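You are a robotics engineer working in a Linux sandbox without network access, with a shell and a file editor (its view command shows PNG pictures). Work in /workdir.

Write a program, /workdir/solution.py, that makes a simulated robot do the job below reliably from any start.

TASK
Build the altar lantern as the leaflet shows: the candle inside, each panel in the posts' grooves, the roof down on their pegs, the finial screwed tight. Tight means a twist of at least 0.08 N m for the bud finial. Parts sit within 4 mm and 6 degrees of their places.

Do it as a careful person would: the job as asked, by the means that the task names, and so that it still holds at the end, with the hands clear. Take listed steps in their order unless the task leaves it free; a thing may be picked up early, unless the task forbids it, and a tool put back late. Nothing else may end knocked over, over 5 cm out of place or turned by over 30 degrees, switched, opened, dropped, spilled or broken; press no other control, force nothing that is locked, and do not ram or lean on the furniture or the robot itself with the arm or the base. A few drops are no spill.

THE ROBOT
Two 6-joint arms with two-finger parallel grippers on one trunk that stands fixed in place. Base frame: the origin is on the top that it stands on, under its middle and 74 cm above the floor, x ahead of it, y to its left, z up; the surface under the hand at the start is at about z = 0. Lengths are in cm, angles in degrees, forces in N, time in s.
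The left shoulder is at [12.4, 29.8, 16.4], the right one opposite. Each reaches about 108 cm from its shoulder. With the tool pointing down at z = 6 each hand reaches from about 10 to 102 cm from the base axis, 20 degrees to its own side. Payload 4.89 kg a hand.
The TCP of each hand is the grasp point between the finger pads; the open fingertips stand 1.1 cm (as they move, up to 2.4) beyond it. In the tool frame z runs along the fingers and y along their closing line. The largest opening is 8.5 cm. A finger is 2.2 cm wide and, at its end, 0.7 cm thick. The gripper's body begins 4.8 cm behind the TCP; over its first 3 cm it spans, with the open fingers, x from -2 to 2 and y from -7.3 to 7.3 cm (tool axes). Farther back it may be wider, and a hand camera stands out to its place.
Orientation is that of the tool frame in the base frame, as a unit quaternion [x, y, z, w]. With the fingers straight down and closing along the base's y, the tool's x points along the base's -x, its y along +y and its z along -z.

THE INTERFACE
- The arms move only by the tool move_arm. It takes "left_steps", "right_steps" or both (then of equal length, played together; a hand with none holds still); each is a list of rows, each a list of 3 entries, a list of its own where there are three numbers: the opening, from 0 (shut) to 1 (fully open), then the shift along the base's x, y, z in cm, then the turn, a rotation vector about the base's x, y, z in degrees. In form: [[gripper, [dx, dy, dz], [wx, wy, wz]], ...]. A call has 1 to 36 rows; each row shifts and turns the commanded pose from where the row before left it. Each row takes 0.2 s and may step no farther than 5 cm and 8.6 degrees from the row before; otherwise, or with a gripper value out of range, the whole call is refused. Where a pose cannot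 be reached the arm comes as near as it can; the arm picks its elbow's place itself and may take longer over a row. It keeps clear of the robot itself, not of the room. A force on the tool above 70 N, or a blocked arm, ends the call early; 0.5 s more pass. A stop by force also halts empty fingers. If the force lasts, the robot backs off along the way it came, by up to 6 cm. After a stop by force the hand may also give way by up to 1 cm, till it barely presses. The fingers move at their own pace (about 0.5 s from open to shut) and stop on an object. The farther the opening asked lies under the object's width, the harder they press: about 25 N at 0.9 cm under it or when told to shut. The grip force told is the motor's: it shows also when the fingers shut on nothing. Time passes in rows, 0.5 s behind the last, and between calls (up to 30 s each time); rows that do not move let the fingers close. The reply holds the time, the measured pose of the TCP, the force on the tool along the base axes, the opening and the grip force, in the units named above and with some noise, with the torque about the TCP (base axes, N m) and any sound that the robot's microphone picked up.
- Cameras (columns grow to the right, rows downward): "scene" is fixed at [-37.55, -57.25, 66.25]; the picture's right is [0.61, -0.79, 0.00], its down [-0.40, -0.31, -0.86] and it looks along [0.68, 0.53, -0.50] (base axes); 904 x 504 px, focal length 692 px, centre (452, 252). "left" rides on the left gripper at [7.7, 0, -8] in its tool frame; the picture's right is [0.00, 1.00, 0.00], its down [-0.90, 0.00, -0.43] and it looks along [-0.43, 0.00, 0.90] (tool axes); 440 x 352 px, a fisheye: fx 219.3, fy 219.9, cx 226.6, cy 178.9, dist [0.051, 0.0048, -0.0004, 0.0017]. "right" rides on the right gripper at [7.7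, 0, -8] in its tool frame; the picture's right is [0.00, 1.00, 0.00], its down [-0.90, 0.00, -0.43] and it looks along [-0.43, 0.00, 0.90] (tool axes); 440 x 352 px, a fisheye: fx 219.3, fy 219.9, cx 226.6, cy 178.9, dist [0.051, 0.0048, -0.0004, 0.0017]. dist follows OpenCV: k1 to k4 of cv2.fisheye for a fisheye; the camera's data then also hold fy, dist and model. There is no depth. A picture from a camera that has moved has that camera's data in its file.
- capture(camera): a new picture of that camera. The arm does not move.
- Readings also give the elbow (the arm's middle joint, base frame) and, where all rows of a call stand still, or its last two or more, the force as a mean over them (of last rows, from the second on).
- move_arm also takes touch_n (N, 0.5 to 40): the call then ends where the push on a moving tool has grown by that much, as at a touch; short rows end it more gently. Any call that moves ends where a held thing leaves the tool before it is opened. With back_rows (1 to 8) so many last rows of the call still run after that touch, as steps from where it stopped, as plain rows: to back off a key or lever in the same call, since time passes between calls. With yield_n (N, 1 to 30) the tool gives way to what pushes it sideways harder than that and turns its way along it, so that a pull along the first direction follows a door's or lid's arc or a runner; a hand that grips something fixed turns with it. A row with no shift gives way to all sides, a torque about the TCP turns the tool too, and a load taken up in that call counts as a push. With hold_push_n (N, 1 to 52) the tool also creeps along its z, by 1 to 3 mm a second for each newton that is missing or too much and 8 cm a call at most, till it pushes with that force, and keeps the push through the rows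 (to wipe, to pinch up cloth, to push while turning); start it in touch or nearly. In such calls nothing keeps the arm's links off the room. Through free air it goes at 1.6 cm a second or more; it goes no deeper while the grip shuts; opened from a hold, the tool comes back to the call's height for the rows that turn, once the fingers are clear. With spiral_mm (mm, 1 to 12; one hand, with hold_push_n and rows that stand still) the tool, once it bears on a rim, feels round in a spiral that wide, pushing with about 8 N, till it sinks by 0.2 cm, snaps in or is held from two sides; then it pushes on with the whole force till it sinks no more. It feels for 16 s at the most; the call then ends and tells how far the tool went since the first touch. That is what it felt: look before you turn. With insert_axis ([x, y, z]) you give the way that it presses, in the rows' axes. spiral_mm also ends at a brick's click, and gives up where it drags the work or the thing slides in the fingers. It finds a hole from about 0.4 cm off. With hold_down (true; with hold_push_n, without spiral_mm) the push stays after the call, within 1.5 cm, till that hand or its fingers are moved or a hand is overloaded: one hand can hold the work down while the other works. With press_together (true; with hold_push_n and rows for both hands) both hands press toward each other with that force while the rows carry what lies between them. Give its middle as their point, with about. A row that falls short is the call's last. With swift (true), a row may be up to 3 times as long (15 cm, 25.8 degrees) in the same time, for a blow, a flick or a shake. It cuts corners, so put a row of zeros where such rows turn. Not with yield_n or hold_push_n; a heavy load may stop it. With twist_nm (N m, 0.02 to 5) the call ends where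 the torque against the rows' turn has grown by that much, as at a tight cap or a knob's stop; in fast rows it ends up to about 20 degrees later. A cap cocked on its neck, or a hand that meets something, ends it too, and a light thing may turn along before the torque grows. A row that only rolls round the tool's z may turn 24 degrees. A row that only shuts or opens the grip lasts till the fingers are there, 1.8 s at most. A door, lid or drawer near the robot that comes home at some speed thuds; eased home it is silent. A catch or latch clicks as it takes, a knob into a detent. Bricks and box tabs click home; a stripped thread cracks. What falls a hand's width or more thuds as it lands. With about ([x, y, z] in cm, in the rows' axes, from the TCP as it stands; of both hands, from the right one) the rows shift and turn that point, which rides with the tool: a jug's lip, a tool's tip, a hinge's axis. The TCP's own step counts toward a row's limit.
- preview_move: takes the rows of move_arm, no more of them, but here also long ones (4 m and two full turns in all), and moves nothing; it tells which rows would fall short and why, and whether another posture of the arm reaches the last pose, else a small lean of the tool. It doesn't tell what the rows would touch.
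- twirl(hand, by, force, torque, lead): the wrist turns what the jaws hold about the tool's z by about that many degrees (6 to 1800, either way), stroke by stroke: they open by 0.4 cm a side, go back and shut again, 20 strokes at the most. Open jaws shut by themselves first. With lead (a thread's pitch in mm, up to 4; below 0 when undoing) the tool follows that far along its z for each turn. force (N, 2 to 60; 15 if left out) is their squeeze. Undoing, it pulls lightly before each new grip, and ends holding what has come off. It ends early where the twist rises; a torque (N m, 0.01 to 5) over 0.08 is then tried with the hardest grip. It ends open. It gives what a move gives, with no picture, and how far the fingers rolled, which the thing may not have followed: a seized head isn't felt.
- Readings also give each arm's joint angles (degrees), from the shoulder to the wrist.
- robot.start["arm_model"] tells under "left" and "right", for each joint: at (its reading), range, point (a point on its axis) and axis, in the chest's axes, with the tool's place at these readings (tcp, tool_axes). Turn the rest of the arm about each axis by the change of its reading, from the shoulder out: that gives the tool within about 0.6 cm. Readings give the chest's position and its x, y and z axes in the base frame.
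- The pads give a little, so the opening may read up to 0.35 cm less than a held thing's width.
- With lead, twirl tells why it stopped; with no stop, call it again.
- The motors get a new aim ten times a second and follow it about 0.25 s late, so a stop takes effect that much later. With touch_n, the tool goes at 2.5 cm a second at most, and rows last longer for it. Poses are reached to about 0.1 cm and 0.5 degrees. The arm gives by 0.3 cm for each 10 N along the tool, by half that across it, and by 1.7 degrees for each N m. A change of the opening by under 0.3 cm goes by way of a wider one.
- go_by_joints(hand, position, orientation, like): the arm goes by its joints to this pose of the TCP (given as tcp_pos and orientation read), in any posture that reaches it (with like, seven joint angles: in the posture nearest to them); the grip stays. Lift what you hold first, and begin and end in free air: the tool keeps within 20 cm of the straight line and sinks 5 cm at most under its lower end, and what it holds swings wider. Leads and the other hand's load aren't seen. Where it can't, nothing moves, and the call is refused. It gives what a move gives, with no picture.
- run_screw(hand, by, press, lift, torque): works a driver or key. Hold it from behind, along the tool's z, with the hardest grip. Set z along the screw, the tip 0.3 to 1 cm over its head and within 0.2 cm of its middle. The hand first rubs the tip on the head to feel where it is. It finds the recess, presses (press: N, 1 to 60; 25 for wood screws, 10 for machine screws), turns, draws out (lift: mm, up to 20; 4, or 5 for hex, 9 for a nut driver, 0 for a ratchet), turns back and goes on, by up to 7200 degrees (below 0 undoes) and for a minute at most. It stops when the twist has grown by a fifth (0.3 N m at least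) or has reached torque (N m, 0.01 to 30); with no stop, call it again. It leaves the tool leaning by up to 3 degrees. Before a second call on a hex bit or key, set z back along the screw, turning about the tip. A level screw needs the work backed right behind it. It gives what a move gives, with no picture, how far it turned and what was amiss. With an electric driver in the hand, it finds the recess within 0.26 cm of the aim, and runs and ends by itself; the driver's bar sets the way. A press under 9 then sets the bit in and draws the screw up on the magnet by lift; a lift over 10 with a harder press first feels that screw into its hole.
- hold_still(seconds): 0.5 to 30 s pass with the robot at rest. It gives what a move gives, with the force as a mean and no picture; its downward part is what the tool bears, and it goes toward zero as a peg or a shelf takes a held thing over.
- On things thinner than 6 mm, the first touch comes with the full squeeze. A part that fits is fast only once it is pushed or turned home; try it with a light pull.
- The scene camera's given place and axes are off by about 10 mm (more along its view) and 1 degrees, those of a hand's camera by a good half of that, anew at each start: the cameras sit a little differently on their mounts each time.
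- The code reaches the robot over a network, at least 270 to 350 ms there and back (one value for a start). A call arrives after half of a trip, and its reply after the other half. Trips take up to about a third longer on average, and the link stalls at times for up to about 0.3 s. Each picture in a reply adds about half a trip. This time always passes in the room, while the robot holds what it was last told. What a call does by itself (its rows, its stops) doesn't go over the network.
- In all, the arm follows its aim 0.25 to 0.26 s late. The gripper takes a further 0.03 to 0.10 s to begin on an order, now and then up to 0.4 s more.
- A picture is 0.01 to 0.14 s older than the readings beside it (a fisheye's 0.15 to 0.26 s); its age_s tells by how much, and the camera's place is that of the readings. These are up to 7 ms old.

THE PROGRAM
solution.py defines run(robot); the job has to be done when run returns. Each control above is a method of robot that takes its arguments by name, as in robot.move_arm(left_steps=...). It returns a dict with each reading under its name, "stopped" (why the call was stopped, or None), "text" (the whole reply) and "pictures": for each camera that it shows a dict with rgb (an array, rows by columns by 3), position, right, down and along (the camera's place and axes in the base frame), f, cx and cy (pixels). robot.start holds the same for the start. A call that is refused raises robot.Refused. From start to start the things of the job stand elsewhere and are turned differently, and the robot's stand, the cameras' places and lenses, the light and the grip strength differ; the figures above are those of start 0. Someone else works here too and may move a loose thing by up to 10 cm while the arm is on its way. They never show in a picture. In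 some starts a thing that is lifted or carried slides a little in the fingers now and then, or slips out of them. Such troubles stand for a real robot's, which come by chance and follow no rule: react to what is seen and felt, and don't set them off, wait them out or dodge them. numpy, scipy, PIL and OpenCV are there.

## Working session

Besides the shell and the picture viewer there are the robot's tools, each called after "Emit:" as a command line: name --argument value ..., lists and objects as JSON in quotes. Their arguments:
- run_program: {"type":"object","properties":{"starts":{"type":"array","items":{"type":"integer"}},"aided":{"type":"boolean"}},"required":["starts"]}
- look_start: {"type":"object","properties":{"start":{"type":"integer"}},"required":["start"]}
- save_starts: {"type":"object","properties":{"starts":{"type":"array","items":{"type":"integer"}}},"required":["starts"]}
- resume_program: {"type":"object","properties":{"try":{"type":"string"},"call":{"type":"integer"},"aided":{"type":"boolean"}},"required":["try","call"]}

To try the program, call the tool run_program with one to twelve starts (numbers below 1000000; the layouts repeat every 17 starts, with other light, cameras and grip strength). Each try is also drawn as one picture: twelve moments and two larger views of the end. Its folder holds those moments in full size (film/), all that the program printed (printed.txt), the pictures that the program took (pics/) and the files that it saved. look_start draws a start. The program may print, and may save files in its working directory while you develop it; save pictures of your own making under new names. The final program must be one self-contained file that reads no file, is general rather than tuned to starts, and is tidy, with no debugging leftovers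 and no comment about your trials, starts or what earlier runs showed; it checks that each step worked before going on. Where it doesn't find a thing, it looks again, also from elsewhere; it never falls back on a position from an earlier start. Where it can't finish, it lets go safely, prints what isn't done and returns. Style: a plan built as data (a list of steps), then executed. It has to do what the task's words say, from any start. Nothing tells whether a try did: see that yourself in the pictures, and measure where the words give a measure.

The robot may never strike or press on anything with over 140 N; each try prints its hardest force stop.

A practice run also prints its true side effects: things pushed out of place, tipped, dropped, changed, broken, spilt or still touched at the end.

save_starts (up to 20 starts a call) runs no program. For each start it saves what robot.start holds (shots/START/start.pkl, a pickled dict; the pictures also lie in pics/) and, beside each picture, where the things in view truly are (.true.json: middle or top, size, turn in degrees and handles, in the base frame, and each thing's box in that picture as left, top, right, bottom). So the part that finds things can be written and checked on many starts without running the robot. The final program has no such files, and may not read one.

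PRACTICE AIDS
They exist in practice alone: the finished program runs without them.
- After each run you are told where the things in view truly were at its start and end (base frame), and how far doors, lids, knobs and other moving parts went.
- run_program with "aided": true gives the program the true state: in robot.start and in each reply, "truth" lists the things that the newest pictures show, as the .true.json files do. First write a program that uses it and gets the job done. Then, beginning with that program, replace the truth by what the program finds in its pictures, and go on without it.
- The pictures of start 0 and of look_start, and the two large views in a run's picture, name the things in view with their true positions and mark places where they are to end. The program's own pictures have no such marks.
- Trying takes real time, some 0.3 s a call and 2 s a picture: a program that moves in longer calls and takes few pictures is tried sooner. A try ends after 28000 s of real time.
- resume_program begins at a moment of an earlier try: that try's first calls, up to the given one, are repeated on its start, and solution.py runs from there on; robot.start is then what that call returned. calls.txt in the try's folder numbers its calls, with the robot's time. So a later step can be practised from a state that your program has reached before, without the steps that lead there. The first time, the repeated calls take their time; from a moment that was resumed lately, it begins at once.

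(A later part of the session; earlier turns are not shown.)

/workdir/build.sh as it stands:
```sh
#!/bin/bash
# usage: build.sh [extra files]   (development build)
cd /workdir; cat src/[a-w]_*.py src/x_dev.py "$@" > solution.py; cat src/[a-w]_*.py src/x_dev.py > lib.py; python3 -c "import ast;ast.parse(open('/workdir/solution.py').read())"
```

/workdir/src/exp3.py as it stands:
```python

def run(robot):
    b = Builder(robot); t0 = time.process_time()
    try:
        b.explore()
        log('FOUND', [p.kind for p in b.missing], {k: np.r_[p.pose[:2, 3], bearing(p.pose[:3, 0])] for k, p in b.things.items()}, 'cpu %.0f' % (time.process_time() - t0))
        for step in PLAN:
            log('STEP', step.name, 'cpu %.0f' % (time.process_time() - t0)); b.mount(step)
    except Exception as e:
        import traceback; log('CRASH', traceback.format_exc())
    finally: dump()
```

```bash
cd /workdir; cat src/f_bench.py
```

```text
# ---------------------------------------------------------------- the bench

# For each thing: the slices in which it is looked for, and the turn after which it looks the same from afar.
SEARCHES = {'base': ((2,), 60), 'roof': ((2,), 60), 'post rack': ((2, 5, 10), 180), 'panel rack': ((2, 5, 10), 180),
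            'candle': ((2, 4), 0), 'finial': ((1.2, 2), 0)}
SLOTS = {'post': [(x, y, 0.5) for x in (-2.3, 2.3) for y in (-4.5, 0, 4.5)],
         'panel': [(0, y, 0.4) for y in (-7.5, -4.5, -1.5, 1.5, 4.5, 7.5)]}
STATIONS = [(25, 45, 80), (18, 38, 170), (15, 10, 190), (42, 8, -70), (42, 25, 10)]
ORIGIN = (0, 0, 0)
NO_LOAD = np.zeros((0, 4))


def stations(side):
    """Points from which to look over the left (1) or the right (-1) half of the bench."""
    return [(x, side * y, side * yaw) for x, y, yaw in STATIONS]


def flat(shift, turn):
    """The play of a thing that stands on the bench."""
    return shift, shift, 0, 0, 0, turn


class Bench:
    """What the robot knows of its bench: where things are, and how its arms get about."""

    def __init__(self, robot):
        self.robot = robot
        self.arms = [Arm(robot, side) for side in ('right', 'left')]
        self.things = {kind: Part(kind, np.eye(4)) for kind in SEARCHES}
        self.parts = [*self.things.values()]
        self.parts += [Part(kind, frame(slot), self.things[f'{kind} rack']) for kind in SLOTS for slot in SLOTS[kind]]
        self.missing = [*self.things.values()]
        self.clutter = np.zeros((0, 3))
        self.leans = []
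        self.active = None

    def other(self, arm):
        return self.arms[arm is self.arms[0]]

    def group(self, root):
        return [part for part in self.parts if part.rides_on(root)]

    def scene(self, *left_out):
        """The parts whose places are known, without those on some roots."""
        return [part for part in self.parts if not any(part.rides_on(root) for root in [*left_out, *self.missing])]

    def columns(self, *left_out):
        return np.vstack([self.clutter, columns_of(self.scene(*left_out, *[arm.hand for arm in self.arms]))])

    # Getting about.

    def surroundings(self, arm, *left_out):
        other = self.other(arm)
        return Obstacles(self.columns(*left_out), np.vstack([MAST, other.spheres(other.pose)]))

    def sweep(self, arm, swing):
        """The poses by which the tucked arm swings toward a bearing, as far as they are clear."""
        start = float(arm.swing(arm.pose)[0])
        poses = [arm.in_plane(angle, 27, 52) for angle in np.linspace(start, swing, int(abs(swing - start) / 6) + 2)]
        scene = Obstacles(self.columns(), MAST), arm.width, arm.load
        return [poses[0], *itertools.takewhile(lambda pose: arm.clearance(pose, *scene) > 0.8, poses[1:])]

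    def parking(self, arm):
        return self.sweep(arm, arm.inward * 110)

    def make_way(self, arm):
        """Parks the other arm behind the trunk."""
        other = self.other(arm)
        poses = self.parking(other)
        if np.linalg.norm(poses[-1][:3] - other.pose[:3]) > 2:
            self.travel(other, poses[0])
            other.follow(poses)
        self.active = arm

    def way(self, arm, goal):
        """The best way to a pose, from the parking place too: (clearance, poses)."""
        lead = [arm.pose]
        if arm.inward * arm.swing(arm.pose)[0] > 80 and arm.pose[2] > 50:
            lead = self.sweep(arm, arm.inward * np.clip(arm.inward * arm.swing(goal)[0], 0, 60))
        room, poses = arm.route(lead[-1], goal, self.surroundings(arm), max(arm.width, arm.grip), arm.load)
        return room, poses if poses is None else np.vstack([*lead[1:], poses])

    def travel(self, arm, goal):
        room, poses = self.way(arm, goal)
        log('travel', arm.side, np.array(goal), 'room %.1f' % room)
        if room < 0.5:
            raise Trouble(f'the {arm.side} arm has no clear way')
        arm.follow(poses)

    # Looking.

    def look(self, arm):
        """Takes a picture; the camera's given axes are finer than the arm's reading, but lean by a steady amount."""
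        picture = self.robot.capture(camera=arm.side)['pictures'][arm.side]
        tool = arm.tool.copy()
        axes = Rotation.from_matrix(np.transpose([picture[name] for name in ('right', 'down', 'along')]))
        tool[:3, :3] = axes.as_matrix() @ CAMERA[:3, :3].T
        self.leans.append(turn_between(tool, arm.tool))
        tool[:3, :3] = frame(turn=np.median(self.leans, 0))[:3, :3] @ tool[:3, :3]
        arm.hand.local = tool
        root, middle, _, _ = arm.shape(arm.pose, arm.width, NO_LOAD)
        other = self.other(arm)
        view = View(picture, tool, arm.mount, arm.width, np.vstack([MAST, root[0], middle[0, :-8], other.spheres(other.pose)]))
        keep(self, arm, view, picture)
        return view

    def look_at(self, arm, target, distance, yaws, aside=0.0):
        """A view of a point from the first of these sides that can be reached, or None."""
        for yaw in yaws:
            camera = tool_frames([0, 0, 0, yaw, 0]) @ CAMERA
            goal = np.array([*(target - apply(camera, (aside, 0, distance))), yaw, 0])
            room, poses = self.way(arm, goal)
            if room > 1.5 and not arm.refuses(poses):
                arm.follow(poses)
                return self.look(arm)
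        return None

    def look_round(self, arm, stations, distance):
        """Views of points on the bench, each (x, y, yaw) from about that side."""
        views = [self.look_at(arm, np.array([x, y, 0]), distance, yaw + np.array([0, 30, -30, 60, -60])) for x, y, yaw in stations]
        return [view for view in views if view]

    def fit(self, thing, views):
        """Fits a roughly placed thing to the views that show it best; tells what share of its edges agrees."""
        group, scene = self.group(thing), self.scene() + self.group(thing)
        shown = [Edges(view, group, scene, 1).weight.sum() for view in views]
        best = [views[index] for index in np.argsort(shown)[::-1][:4]]
        turn = 5 if SEARCHES[thing.kind][1] else 0
        track(best[0], group, scene, Play((thing, flat(0.7, turn), ORIGIN)))
        return refine(best, group, scene, Play((thing, flat(0.5, turn), ORIGIN)))[0]

    def candidates(self, survey, thing):
        levels, period = SEARCHES[thing.kind]
        return survey.candidates(self.group(thing), levels, np.arange(0, max(period, 1), 6) - period / 2, columns_of(self.scene()))

    def sketch(self, views):
        """Places the large things roughly, by their colours and shapes alone."""
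        survey = Survey(views, 0.5)
        for thing in [thing for thing in self.missing if SEARCHES[thing.kind][1]]:
            for score, pose in self.candidates(survey, thing)[:1]:
                log('sketch', thing.kind, round(float(score), 2), np.r_[pose[:2, 3], bearing(pose[:3, 0])])
                if score > 0.4:
                    thing.local = pose
                    self.missing.remove(thing)

    def find(self, views):
        """Places those missing things whose colours and edges the views show."""
        survey = Survey(views, 0.5)
        for thing in [*self.missing]:
            trials = []
            for score, pose in self.candidates(survey, thing):
                for flip in (0, 180) if thing.kind == 'post rack' else (0,):
                    thing.local = pose @ upright(0, 0, 0, flip)
                    trials.append((score, self.fit(thing, views), thing.local))
            log('find', thing.kind, [(round(float(a), 2), round(float(b), 2), np.r_[c[:2, 3], bearing(c[:3, 0])]) for a, b, c in trials])
            trials = [trial for trial in trials if trial[1] > 0.6]
            if trials:
                thing.local = max(trials, key=lambda trial: trial[0] * trial[1])[2]
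                self.missing.remove(thing)

    def map_clutter(self, views):
        feet = [arm.foot[:2] for arm in self.arms] + [MAST[0, :2]]
        self.clutter = Survey(views, 1.0).clutter(columns_of(self.scene()), feet)

    def calibrate(self, arm):
        """Learns how an arm's camera sits on its mount from views of the base; returns them."""
        base = self.things['base']
        top = apply(base.pose, BASE_TOP * UP)
        swing = arm.swing([*top, 0, 0])[0]
        views = [self.look_at(arm, top, distance, swing + roll + np.array([0, 20, -20, 40, -40]), aside)
                 for roll, distance, aside in ((-150, 25, 0), (-90, 32, 9), (-30, 25, 0), (30, 32, -9), (90, 25, 0), (150, 32, 9))]
        views = [view for view in views if view]
        scene, edges = self.scene(), []
        for view in views:
            edges.append(Edges(view, [base], scene, 24))
            play = Play((base, (0.8, 0.8, 0.6, 0, 0, 2.5), ORIGIN))
            play.hunt(edges[-1])
            play.set(0 * play.now)
        if len(views) >= 3:
            play = Play((arm.mount, (0.6, 0.6, 0.8, 0.6, 0.6, 0.6), ORIGIN), (base, flat(1, 3), ORIGIN))
            play.solve(edges, (20, 8, 3, 1.5))
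            q = refine(views, [base], scene, play)
            log('calibrate', arm.side, len(views), q, play.now, np.r_[base.pose[:2, 3], bearing(base.pose[:3, 0])])
            if q[0] > 0.8:
                return views
        raise Trouble(f'the {arm.side} camera could not be set by the base')

    def explore(self):
        """Finds the kit and whatever else stands about, and sets both cameras."""
        views = []
        for arm in self.arms:
            swing = float(arm.swing(arm.pose)[0])
            arm.follow([raised(arm.pose, 38 - arm.pose[2])])
            for roll, out in ((-135, 40), (-45, 45), (45, 34), (135, 42)):
                arm.follow(arm.leg(arm.unwound(arm.pose), arm.in_plane(swing, out, 44, arm.inward * roll)))
                views.append(self.look(arm))
        self.sketch(views)
        self.map_clutter(views)
        for arm in self.arms:
            self.make_way(arm)
            views += self.look_round(arm, stations(-arm.inward), 55)
            if self.things['base'] in self.missing:
                views += self.look_round(arm, stations(arm.inward), 55)
                self.sketch(views)
            views += self.calibrate(arm)
        self.missing = [*self.things.values()]
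        self.find(views)
        self.map_clutter(views)

    def search(self, arm, thing):
        """Looks for a thing again: round where it was, then all over the bench."""
        spots = [stations(1) + stations(-1)]
        if thing not in self.missing:
            spots.insert(0, [(*thing.pose[:2, 3], yaw) for yaw in range(-135, 180, 90)])
            self.missing.append(thing)
        views = []
        for points in spots:
            views += self.look_round(arm, points, 48)
            if views:
                self.find(views)
            if thing not in self.missing:
                return
        raise Trouble(f'the {thing.kind} is not to be found')
```

```bash
cd /workdir; cat src/g_build.py
```

```text
# ---------------------------------------------------------------- handling the parts

# height: of the TCP over the part's foot; opening, shut, width: of the jaws before, asked and when holding;
# turns: of the tool about the part, best first; period: the turn after which the part fits its place again;
# entry: how far over its seat the part first meets its place; play: how it may shift in the jaws.
Handling = namedtuple('Handling', 'height opening shut width turns pitches period entry play')
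ANY_TURN = range(0, 360, 30)
HANDLING = {
    'candle': Handling(3.6, 6.0, 2.9, 3.75, ANY_TURN, (0, 20), 30, 0.6, (0.1, 0.02, 0.15, 0, 1.0, 0)),
    'post': Handling(11.5, 3.4, 1.0, 2.0, (0, 10, -10, 180), (0, 15), 360, TENON, (0.05, 0.02, 0.15, 0.1, 1.0, 3.0)),
    'panel': Handling(9.2, 1.7, 0.0, 0.5, (0, 180), (0, 15), 180, PANEL_HEIGHT, (0.05, 0.02, 0.15, 0.1, 1.0, 0.2)),
    'roof': Handling(5.95, 5.0, 2.2, 3.4, ANY_TURN, (0,), 60, 1.0, (0.1, 0.02, 0.1, 0.1, 1.0, 2.0)),
    'finial': Handling(2.75, 4.6, 1.8, 2.65, ANY_TURN, (0, 20), 30, 0.45, (0.1, 0.02, 0.15, 0, 1.0, 0)),
}
HOVER = 1.5
PROBES = [np.zeros(3)] * 2 + [radius * heading(angle + 450 * radius) for radius in (0.1, 0.2) for angle in (0, 180, 90, 270)]

Step = namedtuple('Step', 'name kind onto seat')
Grasp = namedtuple('Grasp', 'arm turn pitch spin')


def grip_pose(place, kind, grasp):
    """The pose of the tool that holds a part at a place."""
    return pose_of(place @ tool_frames([0, 0, HANDLING[kind].height + 0.012 * abs(grasp.pitch), grasp.turn, grasp.pitch]))


def load_of(part, in_hand):
    """Spheres, in the tool frame, of a part that is held like this."""
    points = outline([Part(part.kind, in_hand)], 1.5)
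    return np.c_[points, np.full(len(points), 0.4)]


class Builder(Bench):
    """Takes parts and sets them in their places."""

    def next_part(self, kind):
        return next(part for part in self.parts if part.kind == kind and not part.rides_on(self.things['base']))

    def standoff(self, part):
        """How far over its grip the open hand stands to look at a part."""
        how = HANDLING[part.kind]
        return part.height - how.height + fingertip(how.opening) + 2.0

    def seat(self, step, grasp):
        return self.things[step.onto].pose @ step.seat @ upright(0, 0, 0, grasp.spin)

    def grasps(self, step, part):
        """The ways to take a part and to set it down, best first."""
        how = HANDLING[part.kind]
        columns = [self.columns(*left_out) for left_out in ([], [part.root], [self.things['base']])]
        rated = []
        for arm in self.arms:
            other = self.other(arm)
            spheres = np.vstack([MAST, other.spheres(self.parking(other)[-1])])
            every, by_source, by_seat = [Obstacles(each, spheres) for each in columns]
            known = {}

            def room(pose, near):
                key = (near, *np.round(tool_frames(pose), 3).ravel())
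                if key not in known:
                    known[key] = min(arm.clearance(pose, near, how.opening, NO_LOAD),
                                     arm.clearance(raised(pose, 14), every, how.opening, NO_LOAD), 3.0)
                return known[key]

            for turn, pitch, spin in itertools.product(how.turns, how.pitches, range(0, 360, how.period)):
                grasp = Grasp(arm, turn, pitch, spin)
                take, put = grip_pose(part.pose, part.kind, grasp), grip_pose(self.seat(step, grasp), part.kind, grasp)
                least = min(room(take, by_source), room(put, by_seat))
                if least > 0.3:
                    rolls = np.array([wrap(pose[3] - arm.swing(pose)[0]) for pose in (take, put)])
                    awkward = abs(pitch) / 10 + (how.turns.index(turn) * 0.6 if part.kind == 'post' else 0)
                    cost = (np.abs(rolls).sum() + np.ptp(rolls)) / 600 + 1.5 * (arm is not self.active) + awkward
                    rated.append((cost - least, least, grasp))
        rated.sort(key=lambda entry: entry[0])
        log('grasps', step.name, [(g.arm.side[0], *g[1:], round(float(least), 1)) for _, least, g in rated[:3]], len(rated))
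        return [grasp for _, _, grasp in rated]

    def approach(self, step, part):
        """Brings the open hand over a part by the best grasp whose whole way is clear; returns that grasp."""
        how = HANDLING[part.kind]
        grasps = self.grasps(step, part)
        for arm in dict.fromkeys(grasp.arm for grasp in grasps):
            self.make_way(arm)
            arm.grip = how.opening
            for grasp in [grasp for grasp in grasps if grasp.arm is arm][:12]:
                take, put = grip_pose(part.pose, part.kind, grasp), grip_pose(self.seat(step, grasp), part.kind, grasp)
                room, there = self.way(arm, raised(take, self.standoff(part)))
                load = load_of(part, np.linalg.inv(tool_frames(take)) @ part.pose)
                spare, over = arm.route(raised(take, 3), raised(put, how.entry + HOVER), self.surroundings(arm, part), how.width, load)
                log('approach', arm.side, grasp[1:], 'room %.1f %.1f' % (room, spare))
                if min(room, spare) > 0.5 and not arm.refuses(there, [take], over, [put]):
                    arm.follow(there)
                    return grasp
        raise Trouble('no arm can take it to its place')

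    def sight(self, view, thing):
        """Follows a thing, with all that it carries, in a view; tells whether it is where it was."""
        before = thing.local
        turn = 1.5 if SEARCHES[thing.kind][1] else 0
        share, amount = track(view, self.group(thing), self.scene(), Play((thing, flat(0.25, turn), ORIGIN)))
        log('sight', thing.kind, '%.2f %.0f' % (share, amount), six(np.linalg.inv(before) @ thing.local))
        if share < 0.6 or amount < 15:
            thing.local = before
        return thing.local is not before

    def sight_held(self, view, part):
        """Follows how the held part sits in the jaws."""
        how = HANDLING[part.kind]
        before = part.local
        spread = np.array(how.play)
        share, amount = track(view, [part], self.scene(), Play((part, spread, how.height * UP)))
        log('held', part.kind, '%.2f %.0f' % (share, amount), 'foot', part.local[:3, 3] - before[:3, 3], 'turn', turn_between(before, part.local))
        if share < 0.5:
            part.local = before

    def take(self, step, part):
        """Picks a part up; returns the grasp that holds it."""
        how = HANDLING[part.kind]
        for _ in range(4):
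            if part.root in self.missing:
                self.search(self.active, part.root)
            grasp = self.approach(step, part)
            if self.sight(self.look(grasp.arm), part.root):
                break
            self.search(grasp.arm, part.root)
        else:
            raise Trouble('it is not where it was seen')
        arm, pose = grasp.arm, grip_pose(part.pose, part.kind, grasp)
        arm.settle(raised(pose, self.standoff(part)), tolerance=0.06)
        if arm.lower(arm.pose[2] - pose[2], 0.5, 6):
            raise Trouble('the fingers met something')
        arm.settle(pose, tolerance=0.07)
        held_at = part.pose
        sits = np.linalg.inv(arm.tool) @ held_at
        arm.set_grip(how.shut)
        if abs(arm.width - how.width) > 0.3:
            raise Trouble('the fingers did not get it')
        part.carrier = arm.hand
        part.local = np.linalg.inv(tool_frames(pose)) @ held_at
        part.local[[0, 2], 3] = sits[[0, 2], 3]
        arm.load = load_of(part, part.local)
        arm.rise(3)
        return grasp

    def seat_pose(self, step, part, grasp):
        """The pose of the tool that puts the held part's foot on its seat."""
        seat = self.seat(step, grasp)
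        pose = pose_of(seat @ np.linalg.inv(part.local))
        pose[:3] = seat[:3, 3] - tool_frames(pose)[:3, :3] @ part.local[:3, 3]
        return pose

    def insert(self, step, part, grasp):
        """Carries the held part to its place and feels it in, looking again after each miss."""
        how, arm, lantern = HANDLING[part.kind], grasp.arm, self.things['base']
        self.travel(arm, raised(self.seat_pose(step, part, grasp), how.entry + HOVER))
        for attempt, probe in enumerate(PROBES):
            view = self.look(arm)
            self.sight_held(view, part)
            self.sight(view, lantern)
            seated = self.seat_pose(step, part, grasp)
            seated[:3] += apply(upright(0, 0, 0, seated[3]), probe)
            bite = min(how.entry, 1.0)
            arm.settle(raised(seated, how.entry + 0.5), how.height)
            touched = arm.lower(0.5 + bite, 0.12, 4)
            foot = lambda: 10 * apply(upright(0, 0, 0, -seated[3]), apply(arm.tool, part.local[:3, 3]) - apply(tool_frames(seated), part.local[:3, 3]) + apply(upright(0, 0, 0, seated[3]), probe))
            log('ENTRY', step.name, attempt, touched, 'foot mm', foot())
            if touched and arm.pose[2] - seated[2] > how.entry - 0.5 * bite:
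                arm.push(7)
                log('PUSHED', step.name, attempt, 'foot mm', foot())
            if arm.pose[2] - seated[2] < how.entry - 0.5 * bite:
                arm.lower(max(arm.pose[2] - seated[2], 0) + 0.4, 0.35, 5)
                for force in (8, 14):
                    if arm.pose[2] - seated[2] > 0.15:
                        arm.push(force, 1.6 + 0.5 * (arm.pose[2] - seated[2]))
                log('HOME', step.name, attempt, 'foot mm', foot())
                if arm.pose[2] - seated[2] < 0.25:
                    return
            arm.rise(seated[2] + how.entry + HOVER - arm.pose[2])
        raise Trouble('it does not go into its place')

    def release(self, step, part, grasp):
        how, arm = HANDLING[part.kind], grasp.arm
        arm.set_grip(how.opening)
        part.carrier, part.local = self.things[step.onto], step.seat @ upright(0, 0, 0, grasp.spin)
        arm.load = NO_LOAD
        arm.rise(self.standoff(part), 1.0)

    def inspect(self, step, part, arm):
        """Checks that a part stands in its place."""
        view = self.look(arm)
        self.sight(view, self.things['base'])
        seated = part.local
        spin = 3 if HANDLING[part.kind].period > 30 else 0
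        share, amount = track(view, [part], self.scene(), Play((part, (0.1, 0.1, 0.2, 0.5, 0.5, spin), ORIGIN)))
        log('INSPECT', step.name, '%.2f %.0f' % (share, amount), six(np.linalg.inv(seated) @ part.local))
        part.local = seated

    def screw(self, step, part, grasp):
        """Turns the finial, which rests on its stud, until it is tight."""
        arm = grasp.arm
        rest = self.seat_pose(step, part, grasp)
        rest[4] = 0
        for turn in range(10):
            reply = self.robot.twirl(hand=arm.side, by=360, force=15, torque=0.12, lead=1.0)
            arm.read(reply)
            arm.aim, arm.grip = arm.tool.copy(), arm.width
            log('TWIRL', turn, arm.pose - rest, reply['stopped'], reply['fingers rolled'])
            if reply['stopped']:
                return
            arm.settle(raised(rest, -0.1 * min(turn + 1, 6)), tolerance=0.06)

    def mount(self, step):
        part = self.next_part(step.kind)
        grasp = self.take(step, part)
        self.insert(step, part, grasp)
        if part.kind == 'finial':
            self.screw(step, part, grasp)
        self.release(step, part, grasp)
        self.inspect(step, part, grasp.arm)
```

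```bash
cd /workdir; ./build.sh src/exp3.py; wc -l solution.py; ls runs | tail -5
```

```text
1286 solution.py
016_start225
016_start242
017_start255
017_start268
017_start270
```

Emit:
run_program --starts '[0,1,2,4,5,6]' --aided true

```text
start 0: the program ran to its end; ended at 386 s after 154 calls; force stops 0; side effects: none; picture: runs/018_start0/film.png
truly, at the start (base frame, cm): lantern base middle [14.9, -9.1, 2.0], turned -95.0 degrees; battery candle middle [10.8, 10.6, 3.1], turned -156.0 degrees; lantern post middle [17.9, 18.2, 7.0], turned 0.0 degrees; pierced panel middle [32.4, 29.3, 5.4], turned 2.0 degrees; lantern post middle [22.5, 18.2, 7.0], turned 0.0 degrees; pierced panel middle [32.5, 26.3, 5.4], turned 2.0 degrees; lantern post middle [17.9, 13.7, 7.0], turned 0.0 degrees; pierced panel middle [32.7, 23.3, 5.4], turned 2.0 degrees; lantern post middle [22.5, 13.7, 7.0], turned 0.0 degrees; pierced panel middle [32.8, 20.3, 5.4], turned 2.0 degrees; lantern post middle [17.9, 9.2, 7.0], turned 0.0 degrees; pierced panel middle [32.9, 17.3, 5.4], turned 2.0 degrees; lantern post middle [22.5, 9.2, 7.0], turned 0.0 degrees; pierced panel middle [33.0, 14.3, 5.4], turned 2.0 degrees; lantern roof middle [27.1, -31.6, 3.2], turned -78.0 degrees; bud finial middle [32.6, -4.1, 2.1], turned 143.0 degrees
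truly, at the end (base frame, cm): lantern base middle [14.9, -9.1, 2.0], turned -95.0 degrees; battery candle middle [10.8, 10.6, 3.1], turned -156.0 degrees; lantern post middle [17.9, 18.2, 7.0], turned 0.0 degrees; pierced panel middle [32.4, 29.3, 5.4], turned 2.0 degrees; lantern post middle [22.5, 18.2, 7.0], turned 0.0 degrees; pierced panel middle [32.5, 26.3, 5.4], turned 2.0 degrees; lantern post middle [17.9, 13.7, 7.0], turned 0.0 degrees; pierced panel middle [32.7, 23.3, 5.4], turned 2.0 degrees; lantern post middle [22.5, 13.7, 7.0], turned 0.0 degrees; pierced panel middle [32.8, 20.3, 5.4], turned 2.0 degrees; lantern post middle [17.9, 9.2, 7.0], turned 0.0 degrees; pierced panel middle [32.9, 17.3, 5.4], turned 2.0 degrees; lantern post middle [22.5, 9.2, 7.0], turned 0.0 degrees; pierced panel middle [33.0, 14.3, 5.4], turned 2.0 degrees; lantern roof middle [27.1, -31.6, 3.2], turned -78.0 degrees; bud finial middle [32.6, -4.1, 2.1], turned 143.0 degrees

start 1: the program ran to its end; ended at 371 s after 153 calls; force stops 0; side effects: none; picture: runs/018_start1/film.png
truly, at the start (base frame, cm): lantern base middle [30.3, -14.9, 2.0], turned -180.0 degrees; battery candle middle [12.6, -24.7, 3.1], turned -28.0 degrees; lantern post middle [7.7, 16.8, 7.0], turned 13.0 degrees; pierced panel middle [31.7, 25.5, 5.4], turned -12.0 degrees; lantern post middle [12.2, 17.9, 7.0], turned 13.0 degrees; pierced panel middle [31.1, 22.5, 5.4], turned -12.0 degrees; lantern post middle [8.8, 12.4, 7.0], turned 13.0 degrees; pierced panel middle [30.4, 19.6, 5.4], turned -12.0 degrees; lantern post middle [13.2, 13.5, 7.0], turned 13.0 degrees; pierced panel middle [29.8, 16.7, 5.4], turned -12.0 degrees; lantern post middle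 [9.8, 8.1, 7.0], turned 13.0 degrees; pierced panel middle [29.2, 13.7, 5.4], turned -12.0 degrees; lantern post middle [14.3, 9.1, 7.0], turned 13.0 degrees; pierced panel middle [28.6, 10.8, 5.4], turned -12.0 degrees; lantern roof middle [31.0, -34.6, 3.2], turned 90.0 degrees; bud finial middle [26.9, 1.0, 2.1], turned -39.0 degrees
truly, at the end (base frame, cm): lantern base middle [30.3, -14.9, 2.0], turned -180.0 degrees; battery candle middle [17.2, -15.9, 3.1], turned -22.0 degrees; lantern post middle [7.7, 16.8, 7.0], turned 13.0 degrees; pierced panel middle [31.7, 25.5, 5.4], turned -12.0 degrees; lantern post middle [12.2, 17.9, 7.0], turned 13.0 degrees; pierced panel middle [31.1, 22.5, 5.4], turned -12.0 degrees; lantern post middle [8.8, 12.4, 7.0], turned 13.0 degrees; pierced panel middle [30.4, 19.6, 5.4], turned -12.0 degrees; lantern post middle [13.2, 13.5, 7.0], turned 13.0 degrees; pierced panel middle [29.8, 16.7, 5.4], turned -12.0 degrees; lantern post middle [9.8, 8.1, 7.0], turned 13.0 degrees; pierced panel middle [29.2, 13.7, 5.4], turned -12.0 degrees; lantern post middle [14.3, 9.1, 7.0], turned 13.0 degrees; pierced panel middle [28.6, 10.8, 5.4], turned -12.0 degrees; lantern roof middle [31.0, -34.6, 3.2], turned 90.0 degrees; bud finial middle [26.9, 1.0, 2.1], turned -39.0 degrees

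start 2: the simulator could not run this start; take another

start 4: the program ran to its end; ended at 369 s after 154 calls; force stops 0; side effects: none; picture: runs/018_start4/film.png
truly, at the start (base frame, cm): lantern base middle [38.0, -1.2, 2.0], turned 1.0 degrees; battery candle middle [24.5, -11.0, 3.1], turned -25.0 degrees; lantern post middle [20.3, 20.7, 7.0], turned 14.0 degrees; pierced panel middle [39.2, 34.8, 5.4], turned 0.0 degrees; lantern post middle [24.8, 21.8, 7.0], turned 14.0 degrees; pierced panel middle [39.2, 31.8, 5.4], turned 0.0 degrees; lantern post middle [21.4, 16.3, 7.0], turned 14.0 degrees; pierced panel middle [39.2, 28.8, 5.4], turned 0.0 degrees; lantern post middle [25.9, 17.4, 7.0], turned 14.0 degrees; pierced panel middle [39.1, 25.8, 5.4], turned 0.0 degrees; lantern post middle [22.5, 12.0, 7.0], turned 14.0 degrees; pierced panel middle [39.1, 22.8, 5.4], turned 0.0 degrees; lantern post middle [27.0, 13.1, 7.0], turned 14.0 degrees; pierced panel middle [39.1, 19.8, 5.4], turned 0.0 degrees; lantern roof middle [39.6, -23.7, 3.2], turned -86.0 degrees; bud finial middle [22.9, -26.6, 2.1], turned -91.0 degrees
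truly, at the end (base frame, cm): lantern base middle [38.0, -1.2, 2.0], turned 1.0 degrees; battery candle middle [24.5, -11.0, 3.1], turned -25.0 degrees; lantern post middle [20.3, 20.7, 7.0], turned 14.0 degrees; pierced panel middle [39.2, 34.8, 5.4], turned 0.0 degrees; lantern post middle [24.8, 21.8, 7.0], turned 14.0 degrees; pierced panel middle [39.2, 31.8, 5.4], turned 0.0 degrees; lantern post middle [21.4, 16.3, 7.0], turned 14.0 degrees; pierced panel middle [39.2, 28.8, 5.4], turned 0.0 degrees; lantern post middle [25.9, 17.4, 7.0], turned 14.0 degrees; pierced panel middle [39.1, 25.8, 5.4], turned 0.0 degrees; lantern post middle [22.5, 12.0, 7.0], turned 14.0 degrees; pierced panel middle [39.1, 22.8, 5.4], turned 0.0 degrees; lantern post middle [27.0, 13.1, 7.0], turned 14.0 degrees; pierced panel middle [39.1, 19.8, 5.4], turned 0.0 degrees; lantern roof middle [39.6, -23.7, 3.2], turned -86.0 degrees; bud finial middle [22.9, -26.6, 2.1], turned -91.0 degrees

start 5: the program ran to its end; ended at 405 s after 198 calls; force stops 0; side effects: lan post4 is still touched; picture: runs/018_start5/film.png
truly, at the start (base frame, cm): lantern base middle [23.0, 8.7, 2.0], turned -179.0 degrees; battery candle middle [5.6, -22.2, 3.1], turned -159.0 degrees; lantern post middle [23.5, 35.0, 7.0], turned 0.0 degrees; pierced panel middle [38.4, 29.2, 5.4], turned 0.0 degrees; lantern post middle [28.1, 35.0, 7.0], turned 0.0 degrees; pierced panel middle [38.4, 26.2, 5.4], turned 0.0 degrees; lantern post middle [23.5, 30.5, 7.0], turned 0.0 degrees; pierced panel middle [38.4, 23.2, 5.4], turned 0.0 degrees; lantern post middle [28.1, 30.5, 7.0], turned 0.0 degrees; pierced panel middle [38.4, 20.2, 5.4], turned 0.0 degrees; lantern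 post middle [23.5, 26.0, 7.0], turned 0.0 degrees; pierced panel middle [38.4, 17.2, 5.4], turned 0.0 degrees; lantern post middle [28.1, 26.0, 7.0], turned 0.0 degrees; pierced panel middle [38.4, 14.2, 5.4], turned 0.0 degrees; lantern roof middle [30.2, -16.0, 3.2], turned -36.0 degrees; bud finial middle [29.1, -32.7, 2.1], turned 146.0 degrees
truly, at the end (base frame, cm): lantern base middle [23.0, 8.7, 2.0], turned -179.0 degrees; battery candle middle [23.0, 8.7, 6.3], turned -129.0 degrees; lantern post middle [23.5, 35.0, 7.0], turned 0.0 degrees; pierced panel middle [38.4, 29.2, 5.4], turned 0.0 degrees; lantern post middle [28.1, 35.0, 7.0], turned 0.0 degrees; pierced panel middle [38.4, 26.2, 5.4], turned 0.0 degrees; lantern post middle [23.5, 30.5, 7.0], turned 0.0 degrees; pierced panel middle [38.4, 23.2, 5.4], turned 0.0 degrees; lantern post middle [28.1, 30.5, 7.0], turned 0.0 degrees; pierced panel middle [38.4, 20.2, 5.4], turned 0.0 degrees; lantern post middle [29.8, 8.8, 11.0], turned -3.0 degrees; pierced panel middle [38.4, 17.2, 5.4], turned 0.0 degrees; lantern post middle [28.1, 26.0, 7.0], turned 0.0 degrees; pierced panel middle [38.4, 14.2, 5.4], turned 0.0 degrees; lantern roof middle [30.2, -16.0, 3.2], turned -36.0 degrees; bud finial middle [29.1, -32.7, 2.1], turned 146.0 degrees

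start 6: the program ran to its end; ended at 441 s after 221 calls; force stops 0; side effects: lan post4 is still touched; picture: runs/018_start6/film.png
truly, at the start (base frame, cm): lantern base middle [19.9, -6.9, 2.0], turned -177.0 degrees; battery candle middle [19.7, -36.9, 3.1], turned 171.0 degrees; lantern post middle [18.7, 23.8, 7.0], turned -7.0 degrees; pierced panel middle [33.4, 26.7, 5.4], turned -7.0 degrees; lantern post middle [23.3, 23.2, 7.0], turned -7.0 degrees; pierced panel middle [33.0, 23.7, 5.4], turned -7.0 degrees; lantern post middle [18.2, 19.3, 7.0], turned -7.0 degrees; pierced panel middle [32.7, 20.8, 5.4], turned -7.0 degrees; lantern post middle [22.8, 18.8, 7.0], turned -7.0 degrees; pierced panel middle [32.3, 17.8, 5.4], turned -7.0 degrees; lantern post middle [17.7, 14.8, 7.0], turned -7.0 degrees; pierced panel middle [32.0, 14.8, 5.4], turned -7.0 degrees; lantern post middle [22.3, 14.3, 7.0], turned -7.0 degrees; pierced panel middle [31.6, 11.8, 5.4], turned -7.0 degrees; lantern roof middle [32.5, -29.1, 3.2], turned -85.0 degrees; bud finial middle [4.8, -20.0, 2.1], turned -156.0 degrees
truly, at the end (base frame, cm): lantern base middle [19.9, -6.9, 2.0], turned -177.0 degrees; battery candle middle [19.9, -6.9, 6.3], turned -155.0 degrees; lantern post middle [18.7, 23.8, 7.0], turned -7.0 degrees; pierced panel middle [33.4, 26.7, 5.4], turned -7.0 degrees; lantern post middle [23.3, 23.2, 7.0], turned -7.0 degrees; pierced panel middle [33.0, 23.7, 5.4], turned -7.0 degrees; lantern post middle [18.2, 19.3, 7.0], turned -7.0 degrees; pierced panel middle [32.7, 20.8, 5.4], turned -7.0 degrees; lantern post middle [22.8, 18.8, 7.0], turned -7.0 degrees; pierced panel middle [32.3, 17.8, 5.4], turned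 -7.0 degrees; lantern post middle [26.5, -6.6, 11.1], turned 6.0 degrees; pierced panel middle [32.0, 14.8, 5.4], turned -7.0 degrees; lantern post middle [22.3, 14.3, 7.0], turned -7.0 degrees; pierced panel middle [31.6, 11.8, 5.4], turned -7.0 degrees; lantern roof middle [32.5, -29.1, 3.2], turned -85.0 degrees; bud finial middle [4.8, -20.0, 2.1], turned -156.0 degrees
```

```bash
cd /workdir; for s in 0 1 4; do echo == $s; grep -v '^   \[' runs/018_start$s/log.txt | grep -v 'preview\|look #' | cut -c1-250 | tail -32; done
```

```text
== 0
find post rack [(0.58, 0.9, array([20.2 , 13.66, -0.1 ])), (0.58, 0.72, array([ 20.2 ,  13.66, 179.9 ]))]
find panel rack [(0.67, 0.95, array([32.7 , 21.79,  2.47]))]
find candle [(0.88, 0.77, array([10.82, 10.59,  0.  ]))]
find finial [(0.77, 1.0, array([32.58, -4.1 ,  0.  ]))]
FOUND [] {'base': array([ 14.87,  -9.1 , -34.77]), 'roof': array([ 27.07, -31.62, -18.32]), 'post rack': array([20.2 , 13.66, -0.1 ]), 'panel rack': array([32.7 , 21.79,  2.47]), 'candle': array([10.82, 10.59,  0.  ]), 'finial': array([32.58, -4.1 , 
STEP candle cpu 62
grasps candle [('l', 0, 0, 0, 2.2), ('l', 0, 0, 330, 2.2), ('l', 0, 0, 30, 2.2)] 91
approach left (0, 0, 0) room 2.9 2.8
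sight candle 0.49 57 [0.01 0.02 0.   0.   0.   0.  ]
find candle [(0.92, 0.89, array([10.81, 10.58,  0.  ]))]
grasps candle [('l', 0, 0, 0, 2.2), ('l', 0, 0, 330, 2.2), ('l', 0, 0, 30, 2.2)] 91
approach left (0, 0, 0) room 3.2 2.8
sight candle 0.52 57 [0.04 0.01 0.   0.   0.   0.  ]
find candle [(0.92, 0.87, array([10.78, 10.59,  0.  ]))]
grasps candle [('l', 0, 0, 0, 2.2), ('l', 0, 0, 330, 2.2), ('l', 0, 0, 30, 2.2)] 91
approach left (0, 0, 0) room 3.2 2.8
sight candle 0.53 57 [0.07 0.03 0.   0.   0.   0.  ]
find candle [(0.92, 0.89, array([10.81, 10.59,  0.  ]))]
grasps candle [('l', 0, 0, 0, 2.2), ('l', 0, 0, 330, 2.2), ('l', 0, 0, 30, 2.2)] 91
approach left (0, 0, 0) room 3.2 2.8
sight candle 0.50 57 [0.01 0.03 0.   0.   0.   0.  ]
find candle [(0.92, 0.87, array([10.8 , 10.59,  0.  ]))]
CRASH Traceback (most recent call last):
  File "solution.py", line 1283, in run
    log('STEP', step.name, 'cpu %.0f' % (time.process_time() - t0)); b.mount(step)
                                                                     ~~~~~~~^^^^^^
  File "solution.py", line 1232, in mount
    grasp = self.take(step, part)
  File "solution.py", line 1145, in take
    raise Trouble('it is not where it was seen')
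<run_path>.Trouble: it is not where it was seen

== 1
find post rack [(0.63, 0.95, array([11.02, 12.96, 13.21])), (0.63, 0.74, array([  11.  ,   12.99, -166.82]))]
find panel rack [(0.66, 0.9, array([ 30.16,  18.12, -12.06]))]
find candle [(0.85, 0.96, array([ 12.62, -24.67,   0.  ]))]
find finial [(0.82, 1.0, array([26.95,  1.03,  0.  ]))]
FOUND [] {'base': array([ 30.35, -14.92,   0.23]), 'roof': array([ 31.03, -34.58, -30.28]), 'post rack': array([11.02, 12.96, 13.21]), 'panel rack': array([ 30.16,  18.12, -12.06]), 'candle': array([ 12.62, -24.67,   0.  ]), 'finial': array([26.95,  
STEP candle cpu 62
grasps candle [('l', 270, 0, 30, 3.0), ('l', 300, 0, 0, 3.0), ('l', 300, 0, 30, 3.0)] 275
approach left (270, 0, 30) room 3.9 2.8
sight candle 0.04 56 [-0.02 -0.01  0.    0.    0.    0.  ]
find candle [(0.9, 0.89, array([ 17.19, -15.87,   0.  ]))]
grasps candle [('l', 0, 0, 0, 3.0), ('l', 0, 0, 330, 3.0), ('l', 0, 0, 300, 3.0)] 407
approach left (0, 0, 0) room 3.2 2.8
sight candle 0.48 56 [0.01 0.   0.   0.   0.   0.  ]
find candle [(0.91, 0.91, array([ 17.16, -15.87,   0.  ]))]
grasps candle [('l', 0, 0, 0, 3.0), ('l', 0, 0, 330, 3.0), ('l', 0, 0, 300, 3.0)] 407
approach left (0, 0, 0) room 3.2 2.8
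sight candle 0.57 56 [0.03 0.01 0.   0.   0.   0.  ]
find candle [(0.9, 0.92, array([ 17.15, -15.86,   0.  ]))]
grasps candle [('l', 0, 0, 0, 3.0), ('l', 0, 0, 330, 3.0), ('l', 0, 0, 300, 3.0)] 407
approach left (0, 0, 0) room 3.2 2.8
sight candle 0.51 56 [0.   0.01 0.   0.   0.   0.  ]
find candle [(0.91, 0.92, array([ 17.15, -15.87,   0.  ]))]
CRASH Traceback (most recent call last):
  File "solution.py", line 1283, in run
    log('STEP', step.name, 'cpu %.0f' % (time.process_time() - t0)); b.mount(step)
                                                                     ~~~~~~~^^^^^^
  File "solution.py", line 1232, in mount
    grasp = self.take(step, part)
  File "solution.py", line 1145, in take
    raise Trouble('it is not where it was seen')
<run_path>.Trouble: it is not where it was seen

== 4
find post rack [(0.63, 0.93, array([23.64, 16.89, 13.96])), (0.63, 0.79, array([  23.64,   16.9 , -166.06]))]
find panel rack [(0.69, 0.9, array([39.17, 27.28, -0.09]))]
find candle [(0.86, 0.96, array([ 24.49, -10.95,   0.  ]))]
find finial [(0.78, 0.93, array([ 22.85, -26.57,   0.  ]))]
FOUND [] {'base': array([37.96, -1.17,  0.49]), 'roof': array([ 39.62, -23.67, -25.56]), 'post rack': array([23.64, 16.89, 13.96]), 'panel rack': array([39.17, 27.28, -0.09]), 'candle': array([ 24.49, -10.95,   0.  ]), 'finial': array([ 22.85, -26.57
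STEP candle cpu 62
grasps candle [('l', 300, 0, 30, 3.0), ('l', 300, 0, 0, 3.0), ('l', 330, 0, 0, 3.0)] 473
approach left (300, 0, 30) room 2.5 2.8
sight candle 0.58 55 [ 0.02 -0.02  0.    0.    0.    0.  ]
find candle [(0.92, 0.91, array([ 24.48, -10.96,   0.  ]))]
grasps candle [('l', 300, 0, 30, 3.0), ('l', 300, 0, 0, 3.0), ('l', 330, 0, 0, 3.0)] 473
approach left (300, 0, 30) room 3.2 2.8
sight candle 0.55 56 [ 0.01 -0.    0.    0.    0.    0.  ]
find candle [(0.92, 0.91, array([ 24.47, -10.95,   0.  ]))]
grasps candle [('l', 300, 0, 30, 3.0), ('l', 300, 0, 0, 3.0), ('l', 330, 0, 0, 3.0)] 473
approach left (300, 0, 30) room 3.2 2.8
sight candle 0.53 55 [ 0.01 -0.02  0.    0.    0.    0.  ]
find candle [(0.92, 0.9, array([ 24.49, -10.97,   0.  ]))]
grasps candle [('l', 300, 0, 30, 3.0), ('l', 300, 0, 0, 3.0), ('l', 330, 0, 0, 3.0)] 473
approach left (300, 0, 30) room 3.2 2.8
sight candle 0.55 54 [0.02 0.   0.   0.   0.   0.  ]
find candle [(0.92, 0.92, array([ 24.47, -10.96,   0.  ]))]
CRASH Traceback (most recent call last):
  File "solution.py", line 1283, in run
    log('STEP', step.name, 'cpu %.0f' % (time.process_time() - t0)); b.mount(step)
                                                                     ~~~~~~~^^^^^^
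  File "solution.py", line 1232, in mount
    grasp = self.take(step, part)
  File "solution.py", line 1145, in take
    raise Trouble('it is not where it was seen')
<run_path>.Trouble: it is not where it was seen
```

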